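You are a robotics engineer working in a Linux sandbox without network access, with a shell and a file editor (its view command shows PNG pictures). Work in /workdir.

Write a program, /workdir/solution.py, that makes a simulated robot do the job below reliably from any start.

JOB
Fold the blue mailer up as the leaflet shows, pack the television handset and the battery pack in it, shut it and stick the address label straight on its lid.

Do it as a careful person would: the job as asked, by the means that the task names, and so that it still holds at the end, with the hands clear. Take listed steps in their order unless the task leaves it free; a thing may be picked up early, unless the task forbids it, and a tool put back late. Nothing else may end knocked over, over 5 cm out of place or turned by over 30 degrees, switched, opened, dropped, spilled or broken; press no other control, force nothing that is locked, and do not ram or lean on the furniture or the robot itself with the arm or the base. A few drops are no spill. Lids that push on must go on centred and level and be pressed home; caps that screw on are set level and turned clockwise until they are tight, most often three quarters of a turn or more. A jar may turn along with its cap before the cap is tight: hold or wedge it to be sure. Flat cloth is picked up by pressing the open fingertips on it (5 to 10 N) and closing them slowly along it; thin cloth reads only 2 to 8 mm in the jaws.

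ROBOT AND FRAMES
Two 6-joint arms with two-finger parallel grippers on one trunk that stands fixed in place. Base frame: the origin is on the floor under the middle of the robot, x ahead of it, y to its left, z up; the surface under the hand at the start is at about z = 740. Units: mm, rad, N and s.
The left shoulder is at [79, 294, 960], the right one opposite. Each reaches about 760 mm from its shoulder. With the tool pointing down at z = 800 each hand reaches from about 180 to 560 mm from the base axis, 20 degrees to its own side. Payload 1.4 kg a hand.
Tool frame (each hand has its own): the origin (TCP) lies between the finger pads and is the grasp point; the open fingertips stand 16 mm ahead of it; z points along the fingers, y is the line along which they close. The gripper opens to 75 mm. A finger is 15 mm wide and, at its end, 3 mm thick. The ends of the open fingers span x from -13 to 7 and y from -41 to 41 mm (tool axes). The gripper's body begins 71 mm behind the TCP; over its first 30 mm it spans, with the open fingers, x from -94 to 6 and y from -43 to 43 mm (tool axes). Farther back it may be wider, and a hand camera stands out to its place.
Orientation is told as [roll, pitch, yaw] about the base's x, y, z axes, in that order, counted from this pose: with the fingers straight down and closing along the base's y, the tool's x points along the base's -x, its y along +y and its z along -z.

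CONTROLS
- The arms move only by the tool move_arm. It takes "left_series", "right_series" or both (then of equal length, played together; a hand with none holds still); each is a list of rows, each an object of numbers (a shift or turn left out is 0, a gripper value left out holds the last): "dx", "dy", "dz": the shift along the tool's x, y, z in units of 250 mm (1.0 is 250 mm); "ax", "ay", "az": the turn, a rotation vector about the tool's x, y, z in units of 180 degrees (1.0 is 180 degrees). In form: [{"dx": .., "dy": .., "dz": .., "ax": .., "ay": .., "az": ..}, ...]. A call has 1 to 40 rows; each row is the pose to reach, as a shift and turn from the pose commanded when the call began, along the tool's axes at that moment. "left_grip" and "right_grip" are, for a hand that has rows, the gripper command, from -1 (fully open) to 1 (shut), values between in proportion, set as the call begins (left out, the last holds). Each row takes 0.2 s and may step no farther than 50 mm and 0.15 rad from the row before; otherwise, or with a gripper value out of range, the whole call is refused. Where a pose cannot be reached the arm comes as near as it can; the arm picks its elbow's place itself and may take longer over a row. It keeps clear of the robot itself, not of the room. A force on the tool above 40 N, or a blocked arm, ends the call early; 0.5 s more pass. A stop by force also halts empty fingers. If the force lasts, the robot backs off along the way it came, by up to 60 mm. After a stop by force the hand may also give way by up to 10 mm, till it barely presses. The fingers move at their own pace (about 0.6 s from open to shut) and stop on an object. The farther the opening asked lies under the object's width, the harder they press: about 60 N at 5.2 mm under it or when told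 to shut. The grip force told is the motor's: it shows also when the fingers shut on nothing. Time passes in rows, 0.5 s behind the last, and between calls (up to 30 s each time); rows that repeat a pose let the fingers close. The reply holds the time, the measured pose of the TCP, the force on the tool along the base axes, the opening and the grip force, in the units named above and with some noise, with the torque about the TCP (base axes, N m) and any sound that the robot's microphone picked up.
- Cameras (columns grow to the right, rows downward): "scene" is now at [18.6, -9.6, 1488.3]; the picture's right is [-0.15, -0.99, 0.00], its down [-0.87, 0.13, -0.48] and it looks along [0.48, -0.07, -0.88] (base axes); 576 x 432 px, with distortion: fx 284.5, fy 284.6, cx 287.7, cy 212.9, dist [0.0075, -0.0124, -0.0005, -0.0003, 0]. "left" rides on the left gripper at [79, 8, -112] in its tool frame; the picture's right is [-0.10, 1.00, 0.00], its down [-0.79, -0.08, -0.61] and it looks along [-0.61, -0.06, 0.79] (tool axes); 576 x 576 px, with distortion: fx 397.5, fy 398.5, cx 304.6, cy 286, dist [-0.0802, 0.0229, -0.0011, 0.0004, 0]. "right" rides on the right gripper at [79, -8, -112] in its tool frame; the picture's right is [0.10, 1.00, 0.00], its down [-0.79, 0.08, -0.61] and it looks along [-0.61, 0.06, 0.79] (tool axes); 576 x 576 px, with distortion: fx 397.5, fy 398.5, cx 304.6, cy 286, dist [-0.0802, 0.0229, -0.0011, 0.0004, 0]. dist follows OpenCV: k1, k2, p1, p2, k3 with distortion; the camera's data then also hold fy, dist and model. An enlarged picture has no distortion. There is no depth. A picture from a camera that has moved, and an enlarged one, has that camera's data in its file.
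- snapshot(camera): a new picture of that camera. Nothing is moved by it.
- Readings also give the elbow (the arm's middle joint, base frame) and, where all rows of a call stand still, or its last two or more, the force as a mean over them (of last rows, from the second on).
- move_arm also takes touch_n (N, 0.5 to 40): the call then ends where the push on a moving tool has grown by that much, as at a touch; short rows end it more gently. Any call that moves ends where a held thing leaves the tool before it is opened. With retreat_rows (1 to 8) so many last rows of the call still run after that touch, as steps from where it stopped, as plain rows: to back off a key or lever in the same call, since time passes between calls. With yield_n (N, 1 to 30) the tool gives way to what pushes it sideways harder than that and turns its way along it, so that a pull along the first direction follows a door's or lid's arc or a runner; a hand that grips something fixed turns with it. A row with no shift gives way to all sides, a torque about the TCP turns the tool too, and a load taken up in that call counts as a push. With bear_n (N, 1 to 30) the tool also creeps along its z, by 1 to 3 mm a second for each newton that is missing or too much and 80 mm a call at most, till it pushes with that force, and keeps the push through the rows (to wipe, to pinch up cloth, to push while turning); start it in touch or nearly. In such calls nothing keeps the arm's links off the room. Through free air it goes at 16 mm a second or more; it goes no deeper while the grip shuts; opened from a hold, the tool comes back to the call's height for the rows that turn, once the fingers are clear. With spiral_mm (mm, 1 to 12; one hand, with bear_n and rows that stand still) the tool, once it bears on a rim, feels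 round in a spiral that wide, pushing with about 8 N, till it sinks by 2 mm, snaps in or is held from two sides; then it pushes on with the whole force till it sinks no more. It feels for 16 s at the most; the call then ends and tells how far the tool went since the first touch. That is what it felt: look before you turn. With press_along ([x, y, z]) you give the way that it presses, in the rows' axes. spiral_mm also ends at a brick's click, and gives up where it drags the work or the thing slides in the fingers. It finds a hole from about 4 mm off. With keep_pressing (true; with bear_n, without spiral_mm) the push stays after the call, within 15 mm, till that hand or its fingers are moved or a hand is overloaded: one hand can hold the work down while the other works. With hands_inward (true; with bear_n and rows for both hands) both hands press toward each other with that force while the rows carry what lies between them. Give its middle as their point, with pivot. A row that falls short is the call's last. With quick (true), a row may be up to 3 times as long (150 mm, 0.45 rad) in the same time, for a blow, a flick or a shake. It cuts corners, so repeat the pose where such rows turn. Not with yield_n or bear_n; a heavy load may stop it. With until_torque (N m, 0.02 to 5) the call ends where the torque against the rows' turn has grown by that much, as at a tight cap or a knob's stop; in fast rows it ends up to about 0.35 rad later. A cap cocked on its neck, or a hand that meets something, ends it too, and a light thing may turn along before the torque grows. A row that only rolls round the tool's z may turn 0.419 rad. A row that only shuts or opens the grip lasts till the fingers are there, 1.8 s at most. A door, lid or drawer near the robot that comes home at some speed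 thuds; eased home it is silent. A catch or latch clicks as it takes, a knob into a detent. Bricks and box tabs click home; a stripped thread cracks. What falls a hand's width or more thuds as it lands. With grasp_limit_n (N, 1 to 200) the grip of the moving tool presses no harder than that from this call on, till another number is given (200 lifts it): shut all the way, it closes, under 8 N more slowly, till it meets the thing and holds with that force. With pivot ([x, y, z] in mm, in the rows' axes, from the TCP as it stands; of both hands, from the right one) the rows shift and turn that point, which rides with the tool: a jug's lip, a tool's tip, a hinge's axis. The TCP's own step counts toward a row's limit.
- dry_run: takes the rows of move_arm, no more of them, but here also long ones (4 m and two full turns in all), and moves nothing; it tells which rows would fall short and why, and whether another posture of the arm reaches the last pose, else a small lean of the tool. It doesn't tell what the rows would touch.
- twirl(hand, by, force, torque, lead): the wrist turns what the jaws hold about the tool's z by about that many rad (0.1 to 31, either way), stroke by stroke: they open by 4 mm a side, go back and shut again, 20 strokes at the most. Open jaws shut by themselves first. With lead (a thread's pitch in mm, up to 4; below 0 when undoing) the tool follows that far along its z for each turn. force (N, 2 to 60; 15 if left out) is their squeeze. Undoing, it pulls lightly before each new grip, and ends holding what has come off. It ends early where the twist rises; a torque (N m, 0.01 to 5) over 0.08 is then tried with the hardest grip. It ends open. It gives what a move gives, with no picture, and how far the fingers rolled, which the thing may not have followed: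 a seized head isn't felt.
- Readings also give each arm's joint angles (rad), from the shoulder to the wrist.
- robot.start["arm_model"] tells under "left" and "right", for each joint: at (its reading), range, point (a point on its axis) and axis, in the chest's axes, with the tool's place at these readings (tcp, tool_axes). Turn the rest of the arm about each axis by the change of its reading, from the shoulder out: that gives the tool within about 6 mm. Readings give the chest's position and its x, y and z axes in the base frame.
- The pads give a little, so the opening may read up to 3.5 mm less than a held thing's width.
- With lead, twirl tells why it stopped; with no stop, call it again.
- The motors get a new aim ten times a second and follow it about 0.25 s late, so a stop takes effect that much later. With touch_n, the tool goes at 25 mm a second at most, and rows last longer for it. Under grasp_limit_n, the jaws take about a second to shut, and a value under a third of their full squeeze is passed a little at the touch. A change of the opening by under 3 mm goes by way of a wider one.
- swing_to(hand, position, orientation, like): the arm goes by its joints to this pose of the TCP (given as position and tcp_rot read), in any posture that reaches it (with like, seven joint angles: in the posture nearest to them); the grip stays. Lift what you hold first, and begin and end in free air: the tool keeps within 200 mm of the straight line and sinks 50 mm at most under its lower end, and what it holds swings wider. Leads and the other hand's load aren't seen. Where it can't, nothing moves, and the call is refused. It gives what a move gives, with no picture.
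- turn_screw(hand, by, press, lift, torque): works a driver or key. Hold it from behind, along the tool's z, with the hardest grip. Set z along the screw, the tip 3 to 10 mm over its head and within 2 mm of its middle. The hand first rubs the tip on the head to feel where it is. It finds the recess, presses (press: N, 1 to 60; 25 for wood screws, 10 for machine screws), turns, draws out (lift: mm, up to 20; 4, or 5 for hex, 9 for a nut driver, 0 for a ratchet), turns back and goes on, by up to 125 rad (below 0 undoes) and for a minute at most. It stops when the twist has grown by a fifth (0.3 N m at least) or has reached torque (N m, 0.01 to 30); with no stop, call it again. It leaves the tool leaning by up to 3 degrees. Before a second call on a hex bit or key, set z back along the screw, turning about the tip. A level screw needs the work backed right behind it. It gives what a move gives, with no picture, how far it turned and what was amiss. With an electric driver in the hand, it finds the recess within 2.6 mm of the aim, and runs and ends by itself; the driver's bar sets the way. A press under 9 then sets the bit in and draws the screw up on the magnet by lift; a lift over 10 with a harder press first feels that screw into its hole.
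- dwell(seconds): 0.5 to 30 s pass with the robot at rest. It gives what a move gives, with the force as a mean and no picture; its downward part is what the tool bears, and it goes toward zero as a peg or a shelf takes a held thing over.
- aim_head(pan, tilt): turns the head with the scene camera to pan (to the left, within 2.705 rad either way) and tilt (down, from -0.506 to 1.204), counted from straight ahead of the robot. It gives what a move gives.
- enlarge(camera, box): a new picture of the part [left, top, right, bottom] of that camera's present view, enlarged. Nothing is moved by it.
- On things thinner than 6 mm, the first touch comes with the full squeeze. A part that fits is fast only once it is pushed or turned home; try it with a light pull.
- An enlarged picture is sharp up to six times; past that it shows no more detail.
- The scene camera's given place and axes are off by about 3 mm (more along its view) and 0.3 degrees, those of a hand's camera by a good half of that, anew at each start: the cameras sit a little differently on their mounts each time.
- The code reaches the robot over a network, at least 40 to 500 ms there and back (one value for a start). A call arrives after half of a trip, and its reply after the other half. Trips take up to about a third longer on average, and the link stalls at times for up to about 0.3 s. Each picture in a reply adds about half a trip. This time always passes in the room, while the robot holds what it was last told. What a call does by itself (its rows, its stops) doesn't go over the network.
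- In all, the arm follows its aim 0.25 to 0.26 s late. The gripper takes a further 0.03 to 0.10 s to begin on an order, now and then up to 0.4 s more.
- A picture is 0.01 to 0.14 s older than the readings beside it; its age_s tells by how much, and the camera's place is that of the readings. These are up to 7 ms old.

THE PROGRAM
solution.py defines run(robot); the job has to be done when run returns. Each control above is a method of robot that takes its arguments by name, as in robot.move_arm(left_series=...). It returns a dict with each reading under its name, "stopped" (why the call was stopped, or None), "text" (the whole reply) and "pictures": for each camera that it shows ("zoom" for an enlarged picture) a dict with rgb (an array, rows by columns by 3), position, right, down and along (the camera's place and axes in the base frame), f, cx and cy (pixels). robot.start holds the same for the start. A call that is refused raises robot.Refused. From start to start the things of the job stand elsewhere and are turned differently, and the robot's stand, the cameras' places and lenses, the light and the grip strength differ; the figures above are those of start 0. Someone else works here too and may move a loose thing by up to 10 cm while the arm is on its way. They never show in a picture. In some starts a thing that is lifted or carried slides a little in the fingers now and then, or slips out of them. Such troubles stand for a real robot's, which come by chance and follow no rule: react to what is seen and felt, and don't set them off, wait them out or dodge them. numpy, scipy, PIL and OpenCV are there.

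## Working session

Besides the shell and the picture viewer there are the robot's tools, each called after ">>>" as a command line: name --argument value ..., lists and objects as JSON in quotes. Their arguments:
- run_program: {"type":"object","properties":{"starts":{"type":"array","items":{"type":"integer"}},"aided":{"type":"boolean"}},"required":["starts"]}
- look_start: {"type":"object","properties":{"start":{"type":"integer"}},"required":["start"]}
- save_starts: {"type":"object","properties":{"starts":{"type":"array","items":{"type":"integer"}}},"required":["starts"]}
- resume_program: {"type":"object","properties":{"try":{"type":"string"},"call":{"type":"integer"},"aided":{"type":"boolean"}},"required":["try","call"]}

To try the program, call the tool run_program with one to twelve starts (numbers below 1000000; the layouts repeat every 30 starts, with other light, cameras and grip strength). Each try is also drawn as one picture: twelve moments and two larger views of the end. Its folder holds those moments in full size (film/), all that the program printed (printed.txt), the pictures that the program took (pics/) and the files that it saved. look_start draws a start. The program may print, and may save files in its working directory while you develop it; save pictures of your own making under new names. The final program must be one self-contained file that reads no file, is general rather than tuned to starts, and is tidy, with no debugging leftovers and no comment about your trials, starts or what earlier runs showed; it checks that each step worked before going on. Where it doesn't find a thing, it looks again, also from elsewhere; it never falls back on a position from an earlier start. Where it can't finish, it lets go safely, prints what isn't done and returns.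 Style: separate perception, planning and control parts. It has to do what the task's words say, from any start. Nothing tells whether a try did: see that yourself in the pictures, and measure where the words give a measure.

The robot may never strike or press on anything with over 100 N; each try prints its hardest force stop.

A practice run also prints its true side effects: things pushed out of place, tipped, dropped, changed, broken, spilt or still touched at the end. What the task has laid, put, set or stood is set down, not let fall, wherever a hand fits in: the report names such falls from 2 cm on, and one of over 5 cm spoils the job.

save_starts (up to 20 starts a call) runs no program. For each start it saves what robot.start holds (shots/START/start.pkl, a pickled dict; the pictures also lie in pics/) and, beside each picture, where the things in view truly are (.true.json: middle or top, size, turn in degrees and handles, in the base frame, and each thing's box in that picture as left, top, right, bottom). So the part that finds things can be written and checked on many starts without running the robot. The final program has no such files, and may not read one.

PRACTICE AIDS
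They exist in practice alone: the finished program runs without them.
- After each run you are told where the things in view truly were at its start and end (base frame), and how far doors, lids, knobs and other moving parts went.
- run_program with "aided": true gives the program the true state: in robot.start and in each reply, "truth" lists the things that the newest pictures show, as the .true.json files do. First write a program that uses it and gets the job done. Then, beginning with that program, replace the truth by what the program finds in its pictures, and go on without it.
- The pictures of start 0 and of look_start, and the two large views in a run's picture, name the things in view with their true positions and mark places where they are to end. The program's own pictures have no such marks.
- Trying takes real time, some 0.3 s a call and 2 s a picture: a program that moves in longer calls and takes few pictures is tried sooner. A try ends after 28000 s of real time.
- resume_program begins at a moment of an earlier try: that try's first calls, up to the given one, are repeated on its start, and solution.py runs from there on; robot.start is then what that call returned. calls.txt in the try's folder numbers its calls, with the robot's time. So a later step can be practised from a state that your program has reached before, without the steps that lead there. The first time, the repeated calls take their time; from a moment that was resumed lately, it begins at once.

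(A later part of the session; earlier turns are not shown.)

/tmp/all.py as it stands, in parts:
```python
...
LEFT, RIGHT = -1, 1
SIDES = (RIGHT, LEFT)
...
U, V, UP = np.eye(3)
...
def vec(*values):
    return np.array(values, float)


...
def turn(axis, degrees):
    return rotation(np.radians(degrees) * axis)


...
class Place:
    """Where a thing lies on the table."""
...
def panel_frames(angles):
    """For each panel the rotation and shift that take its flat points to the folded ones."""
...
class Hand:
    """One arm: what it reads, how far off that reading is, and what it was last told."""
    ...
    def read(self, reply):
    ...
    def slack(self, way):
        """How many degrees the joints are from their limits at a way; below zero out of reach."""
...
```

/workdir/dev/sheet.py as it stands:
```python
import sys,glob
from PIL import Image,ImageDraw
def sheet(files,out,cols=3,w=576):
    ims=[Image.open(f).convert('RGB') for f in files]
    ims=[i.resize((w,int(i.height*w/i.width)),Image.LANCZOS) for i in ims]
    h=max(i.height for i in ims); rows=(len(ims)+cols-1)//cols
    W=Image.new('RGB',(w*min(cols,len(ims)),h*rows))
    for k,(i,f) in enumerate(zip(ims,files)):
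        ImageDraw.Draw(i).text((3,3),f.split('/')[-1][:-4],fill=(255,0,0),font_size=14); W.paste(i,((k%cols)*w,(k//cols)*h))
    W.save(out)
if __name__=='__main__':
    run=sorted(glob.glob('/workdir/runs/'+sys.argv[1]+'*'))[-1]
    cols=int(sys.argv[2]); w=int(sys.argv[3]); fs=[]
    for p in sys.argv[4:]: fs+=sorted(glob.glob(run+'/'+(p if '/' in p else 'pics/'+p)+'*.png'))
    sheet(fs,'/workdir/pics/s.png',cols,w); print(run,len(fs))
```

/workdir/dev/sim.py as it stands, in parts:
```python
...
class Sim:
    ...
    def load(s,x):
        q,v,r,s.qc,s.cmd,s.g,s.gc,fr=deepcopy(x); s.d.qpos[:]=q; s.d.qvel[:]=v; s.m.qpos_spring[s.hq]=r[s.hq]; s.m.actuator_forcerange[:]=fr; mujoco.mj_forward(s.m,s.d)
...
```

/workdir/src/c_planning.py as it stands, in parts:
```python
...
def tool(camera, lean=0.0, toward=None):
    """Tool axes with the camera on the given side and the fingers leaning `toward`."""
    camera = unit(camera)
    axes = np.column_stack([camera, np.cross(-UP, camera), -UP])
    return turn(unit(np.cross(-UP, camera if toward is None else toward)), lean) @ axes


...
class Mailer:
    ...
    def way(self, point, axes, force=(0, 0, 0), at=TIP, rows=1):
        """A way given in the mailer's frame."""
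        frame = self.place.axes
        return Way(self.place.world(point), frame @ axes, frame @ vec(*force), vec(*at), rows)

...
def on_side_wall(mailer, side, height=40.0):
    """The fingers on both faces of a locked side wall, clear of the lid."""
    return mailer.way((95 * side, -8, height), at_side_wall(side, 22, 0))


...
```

>>> resume_program --try "075_start19" --call 371 --aided true

```text
start 19: the program ran to its end; ended at 927 s after 59 calls; force stops 0; side effects: none; picture: runs/076_start19/film.png
truly, at the start (base frame, mm): blue mailer middle [344.0, -33.0, 741.0], turned -100.0 degrees; television handset middle [586.0, 404.0, 749.0], turned -23.0 degrees; blue mailer inside top [348.0, -34.0, 743.0], turned -100.0 degrees; battery pack middle [577.0, 236.0, 748.0], turned 178.0 degrees; address label middle [426.0, -299.0, 815.0], turned -80.0 degrees; blue mailer right outer wall middle [321.0, -160.0, 741.0], turned to -0.0 degrees (shut 90.0, open 0.0); blue mailer right front ear middle [241.0, -135.0, 741.0], turned to -0.0 degrees (shut 90.0, open 0.0); blue mailer right wall top middle [315.0, -193.0, 741.0], turned to 0.0 degrees (shut 90.0, open 0.0); blue mailer front wall middle [261.0, -18.0, 741.0], turned to -0.0 degrees (shut 90.0, open 0.0); blue mailer right back ear middle [405.0, -165.0, 741.0], turned to 0.0 degrees (shut 90.0, open 0.0); blue mailer right inner wall middle [310.0, -226.0, 741.0], turned to 0.0 degrees (shut 90.0, open 0.0); blue mailer back wall middle [427.0, -48.0, 741.0], turned to -0.0 degrees (shut 90.0, open 0.0); blue mailer left front ear middle [283.0, 98.0, 741.0], turned to -0.0 degrees (shut 90.0, open 0.0); blue mailer left inner wall middle [379.0, 160.0, 741.0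], turned to 0.0 degrees (shut 90.0, open 0.0); blue mailer left wall top middle [373.0, 127.0, 741.0], turned to 0.0 degrees (shut 90.0, open 0.0); blue mailer left outer wall middle [367.0, 94.0, 741.0], turned to -0.0 degrees (shut 90.0, open 0.0)
truly, at the end (base frame, mm): blue mailer middle [325.0, -6.0, 741.0], turned -50.0 degrees; television handset middle [345.0, 6.0, 752.0], turned -52.0 degrees; blue mailer inside top [328.0, -4.0, 743.0], turned -50.0 degrees; battery pack middle [303.0, -19.0, 751.0], turned -50.0 degrees; address label middle [426.0, -299.0, 815.0], turned -80.0 degrees; blue mailer left lid wing middle [312.0, 125.0, 852.0], turned to 1.1 degrees (shut 90.0, open 0.0); label feeder middle [465.0, -292.0, 777.0], turned -80.0 degrees; blue mailer right wall top middle [386.0, -79.0, 803.0], turned to 82.7 degrees (shut 90.0, open 0.0); blue mailer right front ear middle [361.0, -100.0, 773.0], turned to 89.4 degrees (shut 90.0, open 0.0); blue mailer right outer wall middle [388.0, -82.0, 772.0], turned to 89.5 degrees (shut 90.0, open 0.0); blue mailer right inner wall middle [384.0, -76.0, 773.0], turned to 96.6 degrees (shut 90.0, open 0.0); blue mailer right lid wing middle [445.0, -46.0, 855.0], turned to 24.7 degrees (shut 90.0, open 0.0); blue mailer left back ear middle [288.0, 87.0, 772.0], turned to 89.4 degrees (shut 90.0, open 0.0); blue mailer left wall top middle [264.0, 67.0, 803.0], turned to 79.9 degrees (shut 90.0, open 0.0); blue mailer right back ear middle [411.0, -58.0, 772.0], turned to 89.4 degrees (shut 90.0, open 0.0); blue mailer left outer wall middle [262.0, 69.0, 772.0], turned to 89.6 degrees (shut 90.0, open 0.0)
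truly, parts that move: blue mailer right outer wall turns from 90 (shut) to 0 (open) degrees: -0 at the start, -0 to 90.3 on the way, 89.5 at the end; blue mailer right front ear turns from 90 (shut) to 0 (open) degrees: -0 at the start, -0 to 89.8 on the way, 89.4 at the end; blue mailer right wall top turns from 90 (shut) to 0 (open) degrees: 0 at the start, 0 to 84.3 on the way, 82.7 at the end; blue mailer front wall turns from 90 (shut) to 0 (open) degrees: -0 at the start, -0 to 84.3 on the way, 84.3 at the end; blue mailer right back ear turns from 90 (shut) to 0 (open) degrees: 0 at the start, 0 to 89.8 on the way, 89.4 at the end; blue mailer right inner wall turns from 90 (shut) to 0 (open) degrees: 0 at the start, 0 to 97 on the way, 96.6 at the end; blue mailer back wall turns from 90 (shut) to 0 (open) degrees: -0 at the start, -0 to 86.4 on the way, 86.4 at the end; blue mailer left front ear turns from 90 (shut) to 0 (open) degrees: -0 at the start, -0 to 89.5 on the way, 89.4 at the end
ck flap 402
```

```bash
cd /workdir; cut -c1-220 runs/076*/log.txt; python3 dev/sheet.py 076 5 380 'pics/*'
```

```text
restored right [-0.1 -0.2 -0.1]
restored left [0.2 0.2 0.1]
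[373] grip_tray<run t=812 |l[-94  -8  39] P[0.  0.4 0.1] g44 plan[-95  -8  40][0 0 0] box(406,65,-90,t0) F=84 B=84 L=-39 Rt=83 Lfe=89 Lbe=89 Lo=90 Lt=80 Li=99
[374] grip_tray<run t=815 |l[-94  -9  37] P[-0.1 -0.2  1.3] g9 plan[-95  -8  40][0 0 0] Lfe=90 Lbe=90 Li=100
[375] grip_tray<run t=818 |l[-93  42  37] P[ 0.2 -0.2 -0.8] g9 plan[-90  42  40][ 0  0 -2] box(406,71,-122,t0)
[376] fold_flap<run t=820 |r[112 172 177] P[0.  0.5 0.4] g36 plan[113 172 176][0 0 0] box(405,71,-122,t0)
[377] fold_flap<run t=822 |r[ 55 144 146] P[ 0.   0.2 -0.1] g36 plan[ 54 146 149][0 0 0]
[378] fold_flap<run t=826 |r[ 54 145 145] P[0.6 0.2 0.2] g2 plan[ 54 146 149][0 0 0]
[379] fold_flap<run t=830 |r[ 51 138 125] P[ 0.8  0.  -0.5] g2 plan[ 54 139 120][0 0 0] |l[-99  -9  37] P[ 0.5 -0.1 -0.8] g9 plan[-95  -8  40][ 0  0 -2] box(408,74,-121,t0) L=-52 T=111
[380] fold_flap<run t=841 T=112
[381] fold_flap<run t=843 |r[ 52 127 154] P[ 0.7  0.1 -0. ] g2 plan[ 54 127 153][0 0 0] box(407,74,-122,t0) L=-35 T=63
[382] fold_flap<run t=845 |r[ 52 127 154] P[ 0.4  0.2 -0.1] g18 plan[ 54 127 153][0 0 0]
[383] fold_flap<run t=846 |r[112 114 188] P[ 1.4 -0.4  0.7] g18 plan[113 114 188][0 0 0] box(407,73,-122,t0)
## flap box(407,73,-122,t0) F=84 B=84 L=-35 T=63 Rfe=89? Rbe=89? Rw=25 Ro=90? Rt=83? Ri=96? Lfe=90 Lbe=90 Lo=90 Lt=80 Li=100
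[386] release_tray<run t=849 |l[-94 -10  37] P[-0.   0.4  0.5] g26 plan[-91  -9  40][0 0 0] Lfe=89 Lbe=89 Li=99
##  box(407,73,-122,t0) F=84 B=84? L=-35? T=63? Rfe=89 Rbe=89? Rw=25 Ro=90? Rt=83 Ri=96? Lfe=89 Lbe=89 Lo=90 Lt=80 Li=99
[392] grip_tray<run t=860 |r[95 -9 40] P[-0.3  0.2 -0.8] g44 plan[95 -8 40][0 0 0]
[393] grip_tray<run t=864 |r[95 -8 38] P[ 0.1 -0.1  0.2] g9 plan[95 -8 40][0 0 0] box(406,71,-121,t0) Rt=84 Ri=97
[394] grip_tray<run t=867 |r[131  68  38] P[ 0.1 -0.1 -1. ] g9 plan[131  67  40][ 0  0 -2] box(382,19,-78,t1) Rfe=90 Rbe=90 Rt=83
[395] release_tray<run t=868 |r[97 -9 38] P[-0.   0.   0.9] g26 plan[95 -8 40][0 0 0] box(382,19,-78,t0) Rfe=89 Rbe=89 Ri=96
## flap box(382,19,-78,t0) F=84? B=84? L=-35? T=63? Rfe=89 Rbe=89? Rw=25 Ro=90 Rt=83 Ri=96 Lfe=89 Lbe=89? Lo=90 Lt=80 Li=99
=== checkpoint flap at call 402
[405] shut_lid<run t=885 |l[-117  127   79] P[ 0.7  0.3 -0. ] g0 plan[-116  126   78][0 0 0]
[406] shut_lid<run t=889 |r[121 -30  13] P[1.4 0.1 2.8] g0 plan[95  0 63][  0   0 -16] |l[-48   3  87] P[-0.9 -0.1  0.2] g0 plan[-43  20  99][ 0 -2 -3] box(335,-3,-55,t0) B=86 L=-12
## over box(335,-3,-55,t0) F=84? B=86 L=-12 T=63 Rfe=89 Rbe=89 Rw=25? Ro=90 Rt=83 Ri=96 Lfe=89? Lbe=89 Lo=90? Lt=80 Li=99?
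[410] shut_lid<run t=896 |r[ 14 -66 141] P[ 0.4 -1.3  0.5] g0 plan[ 16 -67 141][0 0 0] box(333,-3,-55,t0) L=-13
[411] shut_lid<run t=899 |r[ 17 -34  98] P[-0.4  0.7 -0. ] g0 plan[ 16 -41  95][ 0  3 -1] Ri=97
## pushed box(333,-3,-55,t0) F=84 B=86 L=-13 T=63 Rfe=89? Rbe=89? Rw=25? Ro=90 Rt=83 Ri=97 Lfe=89? Lbe=89 Lo=90? Lt=80 Li=99
[414] shut_lid<run t=902 |r[ 18 -40  86] P[ 0.2 -0.2  0.3] g0 plan[ 17 -49  78][ 0  5 -1] |l[-50  -2  71] P[-0.7  0.3  0.4] g0 plan[-43  12  86][ 0 -1 -3] box(332,-4,-54,t0) L=-11
## tucked box(332,-4,-54,t0) F=84 B=86 L=-11 T=63 Rfe=89? Rbe=89? Rw=25? Ro=90? Rt=83 Ri=97 Lfe=89? Lbe=89 Lo=90 Lt=80 Li=99
   NEAR {'right trunk': (7, 3)}
[417] shut_lid<run t=905 |r[ 19 -79  86] P[-0.1 -0.7  0.8] g0 plan[ 17 -79  86][0 0 0] |l[-51  -3  63] P[-1.2  0.2  0.7] g0 plan[-43   9  80][ 0 -1 -3] box(331,-4,-53,t0) L=-12
[418] shut_lid<run t=907 |l[-72 -17  23] P[-0.4  0.2 -0.1] g0 plan[-43   0  66][  0   0 -11] box(330,-4,-53,t0) L=-15
## shut box(330,-4,-53,t0) F=84 B=86 L=-15 T=63? Rfe=89 Rbe=89? Rw=25? Ro=90? Rt=83 Ri=97? Lfe=89 Lbe=89 Lo=90 Lt=80 Li=99
[421] shut_lid<run t=914
[423] run<run t=920 box(325,-6,-50,t0) L=-14
## after box(325,-6,-50,t0) F=84 B=86 L=-14 T=63 Rfe=89? Rbe=89? Rw=25? Ro=90? Rt=83 Ri=97? Lfe=89 Lbe=89 Lo=90 Lt=80 Li=99
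## end box(325,-6,-50,t0) F=84? B=86? L=-14? T=63? Rfe=89 Rbe=89 Rw=25 Ro=90 Rt=83 Ri=97 Lfe=89? Lbe=89 Lo=90 Lt=80 Li=99
real time 197
/workdir/runs/076_start19 22
```

View /workdir/pics/s.png

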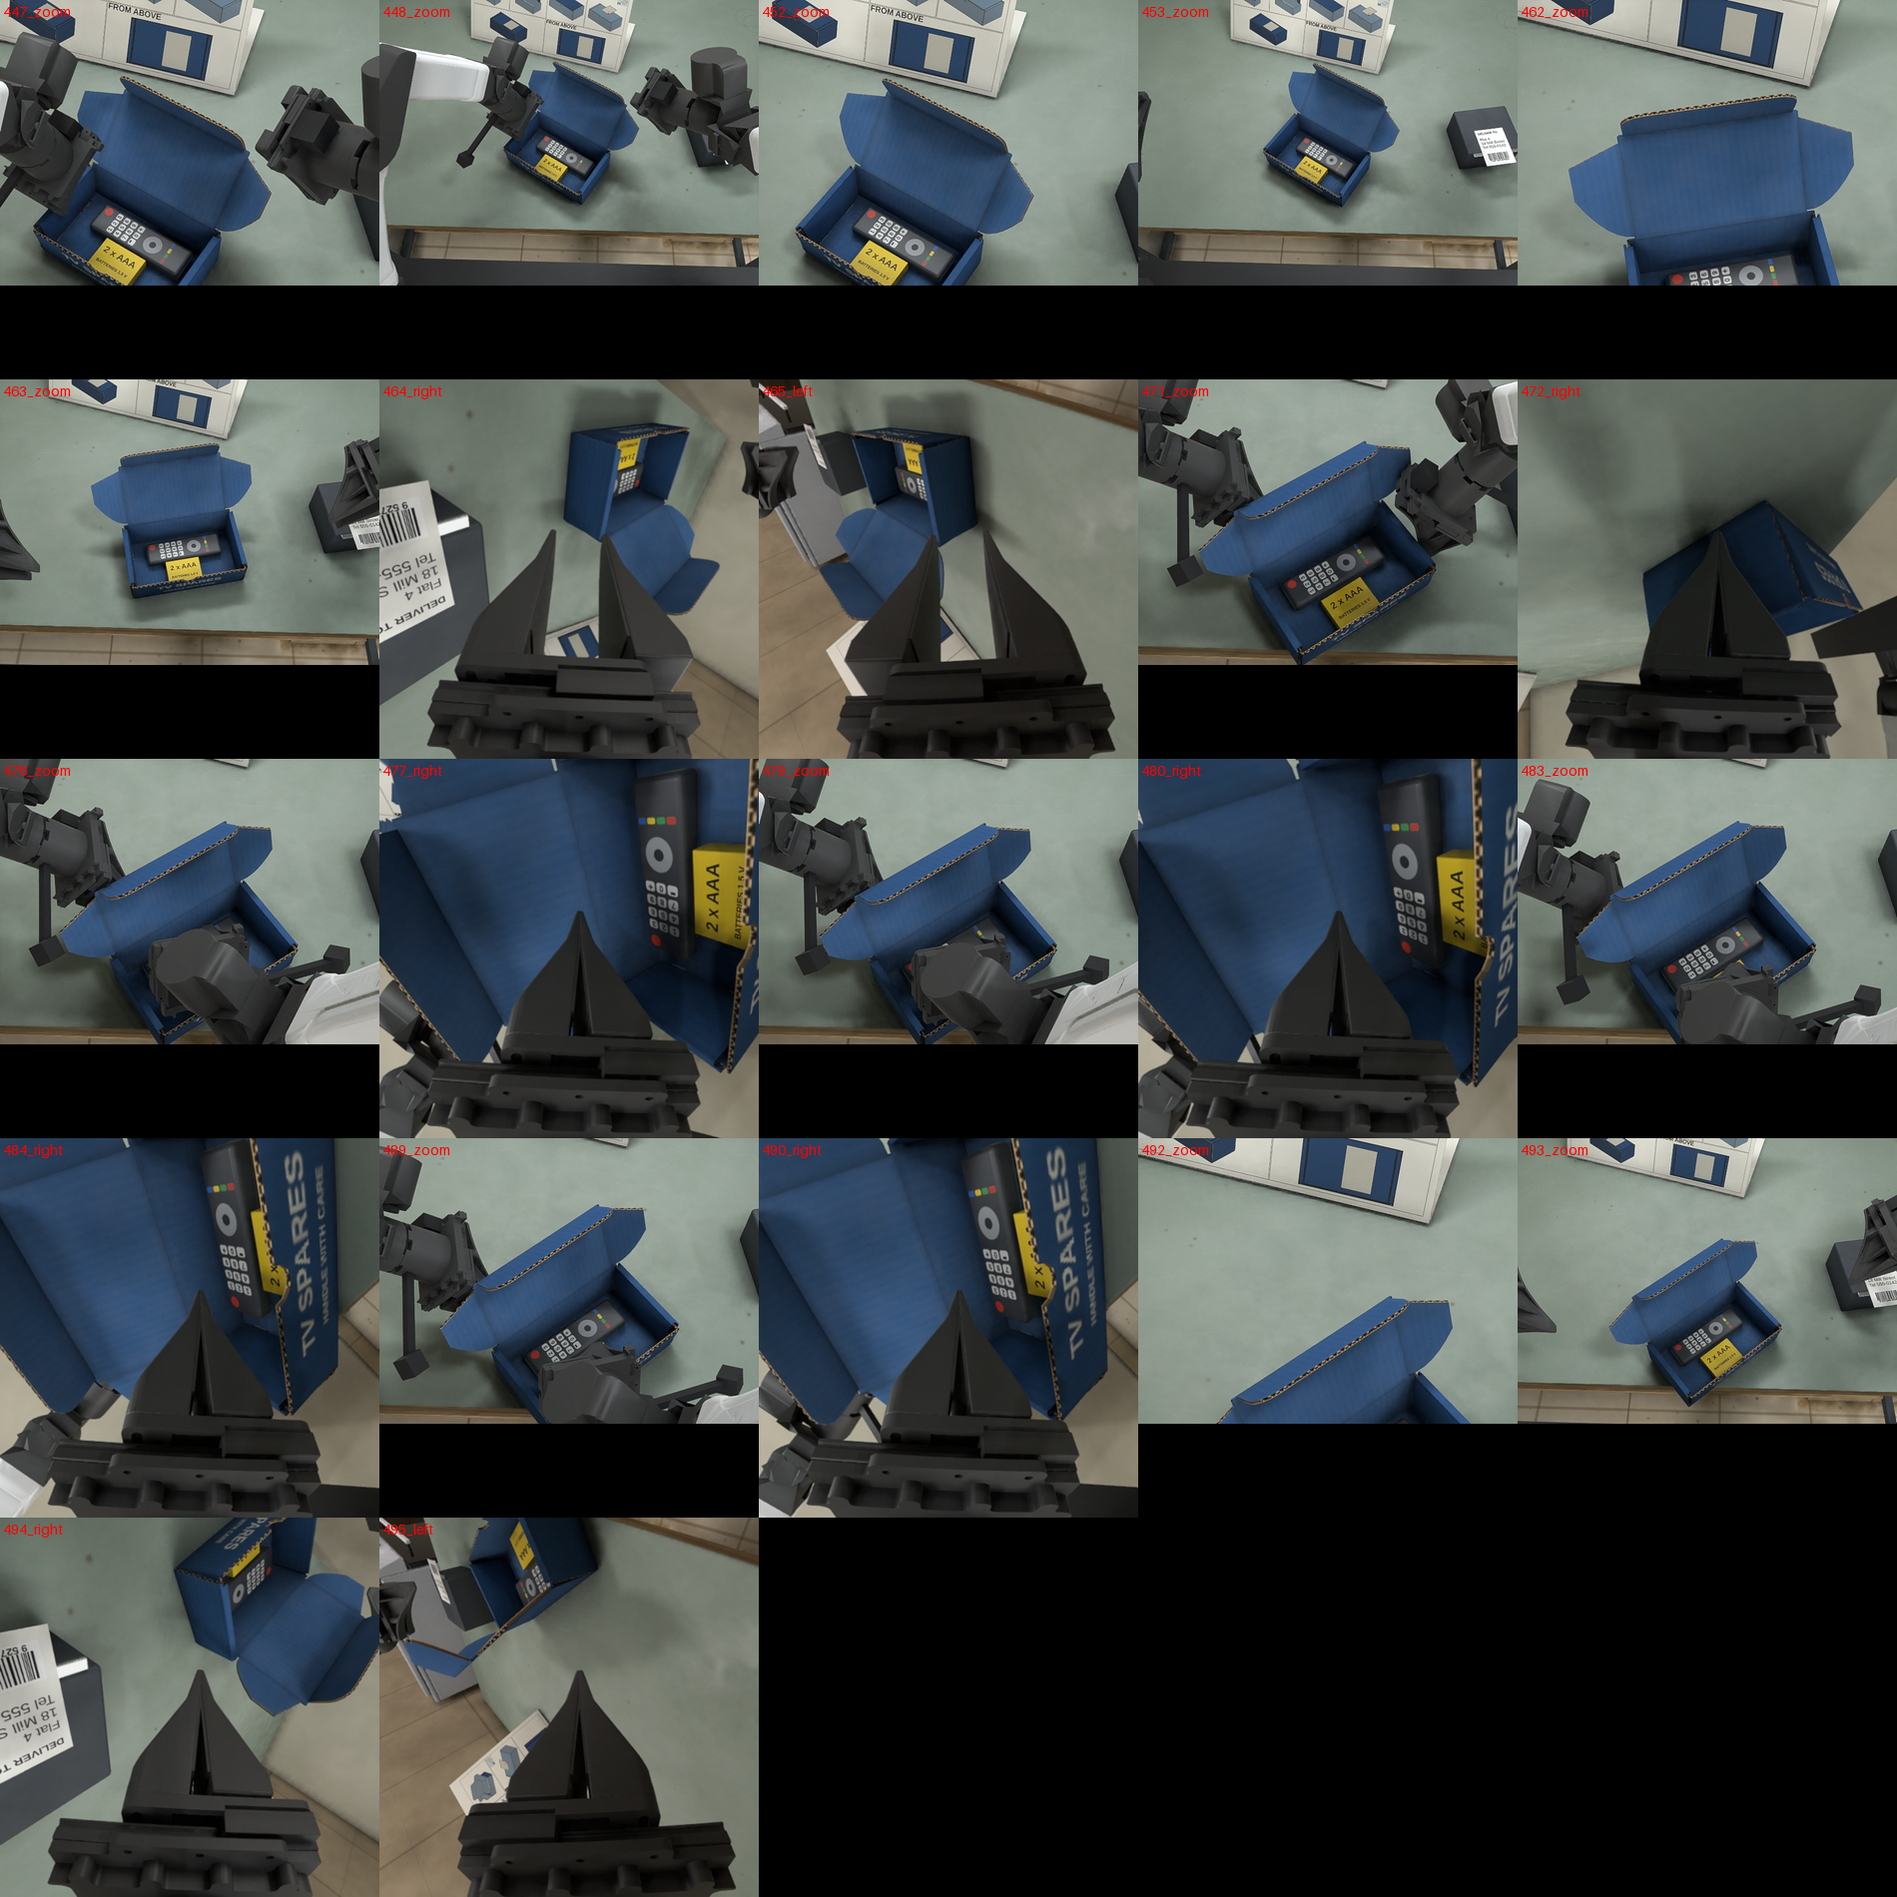

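```bash
cd /workdir; cat dev/clear.py | head -40; cat > /tmp/t14.py <<'E'
exec(open('/workdir/dev/h.py').read())
st=pickle.load(open('/workdir/shots/7/start.pkl','rb')); H={s:Hand(s,st) for s in SIDES}
A={'back':84,'front':84,'lid':-37}
def grip(m,side,a,skew,flip=1):
    frame,shift=panel_frames({**m.angles,('wing',side):a})['wing',side]
    return m.way(frame@vec(112*side,176,1.1)+shift,frame@turn(UP,skew*side)@tool(-V*flip,90,-side*U))
def nut(m,side,u,r,h,skew,tilt=0):
    frame,shift=panel_frames(m.angles)['lid']
    return m.way(frame@vec(u*side,115+r,h)+shift,frame@turn(UP,skew*side)@tool(-V,90-tilt,-side*U))
def best(f,side,n=3):
    out=[]
    for x in(320,360,400,440):
      for y in(-40,10,60,110):
        for yaw in range(-150,-45,15):
            m=Mailer(Place(x,y*side,-90+(yaw+90)*side),A)
            s=H[-side].slack(on_side_wall(m,-side))+8
            for w in f(m):
                if s<0: break
                s=min(s,H[side].slack(w))
            out.append((round(s),x,y*side,-90+(yaw+90)*side))
    return sorted(out)[::-1][:n]
for side in(RIGHT,):
  for skew in(0,15,30):
    for top in(110,130,150): print('grip',skew,top,best(lambda m:[grip(m,side,a,skew) for a in(top,30,70)],side))
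  for skew in(0,15,30): print('nut',skew,best(lambda m:[nut(m,side,u,60,12,skew) for u in(150,55)],side,6))
  print('flapnut',best(lambda m:[nut(m,side,45,r,12,30) for r in(140,75)],side,6))
E
time python3 /tmp/t14.py
```

```text
"""clearances of a hand pose in my model (design aid)"""
def pose_sim(sim,place,angles):
    sim.d.qpos[sim.hq]=np.radians([angles.get(k,0) for k in sim.keys]); a=sim.m.joint('box').qposadr[0]
    sim.d.qpos[a:a+3]=place.origin/1000; sim.d.qpos[a+3:a+7]=np.roll(Rotation.from_matrix(place.axes).as_quat(),1)
def put(sim,side,way,gap=0,q0=None):
    h=HAND_NAME[side]; A=sim.arms[h]; q,e=A.solve(way.tcp,way.axes,A.home if q0 is None else q0)
    if e>1:
        q=A.home
        H=Way(*A.pose(q),at=np.zeros(3))
        for s_ in(.25,.5,.75,1): w=H.toward(way,s_); q,e=A.solve(w.tcp,w.axes,q)
    sim.d.qpos[sim.jq[h]]=q
    for f in(1,-1): sim.d.qpos[sim.m.joint(f'{h}f{f}').qposadr[0]]=gap/2000
    return q,e,np.degrees(np.minimum(q-A.low,A.high-q))
def gaps_of(sim,side,skip=(),other=True,lim=40):
    m,d=sim.m,sim.d; mujoco.mj_kinematics(m,d); h=HAND_NAME[side]; out={}
    if not hasattr(sim,'gn'): sim.gn=[m.geom(i).name for i in range(m.ngeom)]
    for i,a in enumerate(sim.gn):
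        if not a.startswith(h) or 'link1' in a: continue
        for k,b in enumerate(sim.gn):
            if b.startswith(h) or ('tab' in b and b!='table') or 'link1' in b or (not other and b.startswith(('left','right'))): continue
            pa=a.split('_')[1]
            if any(pa.replace('+','').replace('-','') in s[0].split(',') and b.startswith(s[1]) for s in skip): continue
            if b!='table' and np.linalg.norm(d.geom_xpos[i]-d.geom_xpos[k])>m.geom_rbound[i]+m.geom_rbound[k]+lim/1000: continue
            x=mujoco.mj_geomDistance(m,d,i,k,lim/1000,None)*1000
            if x<lim-.1: key=(pa.replace('+','').replace('-',''),b); out[key]=min(out.get(key,99),x)
    return out
def report(sim,side,way,gap=0,skip=(),n=5,tag='',other=True):
    q,e,mar=put(sim,side,way,gap); g=gaps_of(sim,side,skip,other)
    print(tag,HAND_NAME[side][0],'REACH %.0f'%e if e>1 else '','jm%d=%.0f'%(mar.argmin()+1,mar.min()),' '.join(f'{a}>{b}:{x:.0f}' for (a,b),x in sorted(g.items(),key=lambda t:t[1])[:n]))
def search(sim,side,fway,grid,gap=0,skip=(),n=5,other=False,soft={'f0':8,'f1':5,'f2':2}):
    import itertools; res=[]
    for p in itertools.product(*grid):
        q,e,mar=put(sim,side,fway(*p),gap)
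        if e>1 or mar.min()<6: continue
        g={k:x+soft.get(k[0],0) for k,x in gaps_of(sim,side,skip,other).items()}; k=min(g,key=g.get) if g else None
        res.append((round(g[k]) if g else 40,p,k,round(mar.min())))
    res.sort(key=lambda r:-r[0]); print('  ',len(res),'ok;',' | '.join(f'{p} {c} {k and k[0]+">"+k[1]} jm{jm}' for c,p,k,jm in res[:n])); return res
def sweep(sim,P,states,skipL=(),skipR=(),gapL=0,gapR=0,tag=''):
    """states: list of (label, angles, leftway, rightway) -> worst margins, following the joints continuously"""
    q={LEFT:None,RIGHT:None}; worst={}
grip 0 110 [(40, 360, 60, -90), (39, 400, 60, -90), (38, 440, 60, -90)]
grip 0 130 [(27, 400, -40, -90), (26, 440, -40, -90), (26, 360, -40, -90)]
grip 0 150 [(18, 360, -40, -60), (13, 360, 10, -60), (11, 400, 10, -60)]
grip 15 110 [(35, 360, 10, -90), (35, 320, -40, -105), (34, 400, 10, -90)]
grip 15 130 [(28, 360, -40, -75), (25, 400, -40, -75), (13, 360, 10, -75)]
grip 15 150 [(1, 320, -40, -60), (-5, 400, -40, -60), (-21, 360, -40, -75)]
grip 30 110 [(26, 360, -40, -90), (25, 320, -40, -105), (22, 360, -40, -105)]
grip 30 130 [(4, 360, -40, -75), (4, 320, -40, -90), (2, 320, -40, -75)]
grip 30 150 [(-18, 440, -40, -60), (-35, 320, -40, -60), (-36, 400, 10, -60)]
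nut 0 [(10, 440, 110, -105), (9, 440, 60, -105), (8, 400, 110, -90), (8, 360, 110, -90), (7, 440, 110, -90), (7, 440, 10, -105)]
nut 15 [(29, 440, 110, -120), (26, 400, 110, -120), (22, 440, 60, -120), (22, 400, 60, -120), (22, 360, 60, -120), (20, 440, -40, -135)]
nut 30 [(36, 440, 110, -135), (34, 440, 60, -135), (29, 320, 110, -120), (28, 360, 110, -120), (27, 440, 10, -135), (27, 400, 110, -120)]
flapnut [(43, 440, 110, -150), (43, 400, 110, -135), (42, 440, 110, -135), (41, 360, 110, -135), (39, 440, 60, -150), (37, 440, 10, -150)]
real	1m44.501s
user	1m43.520s
sys	0m0.164s
```

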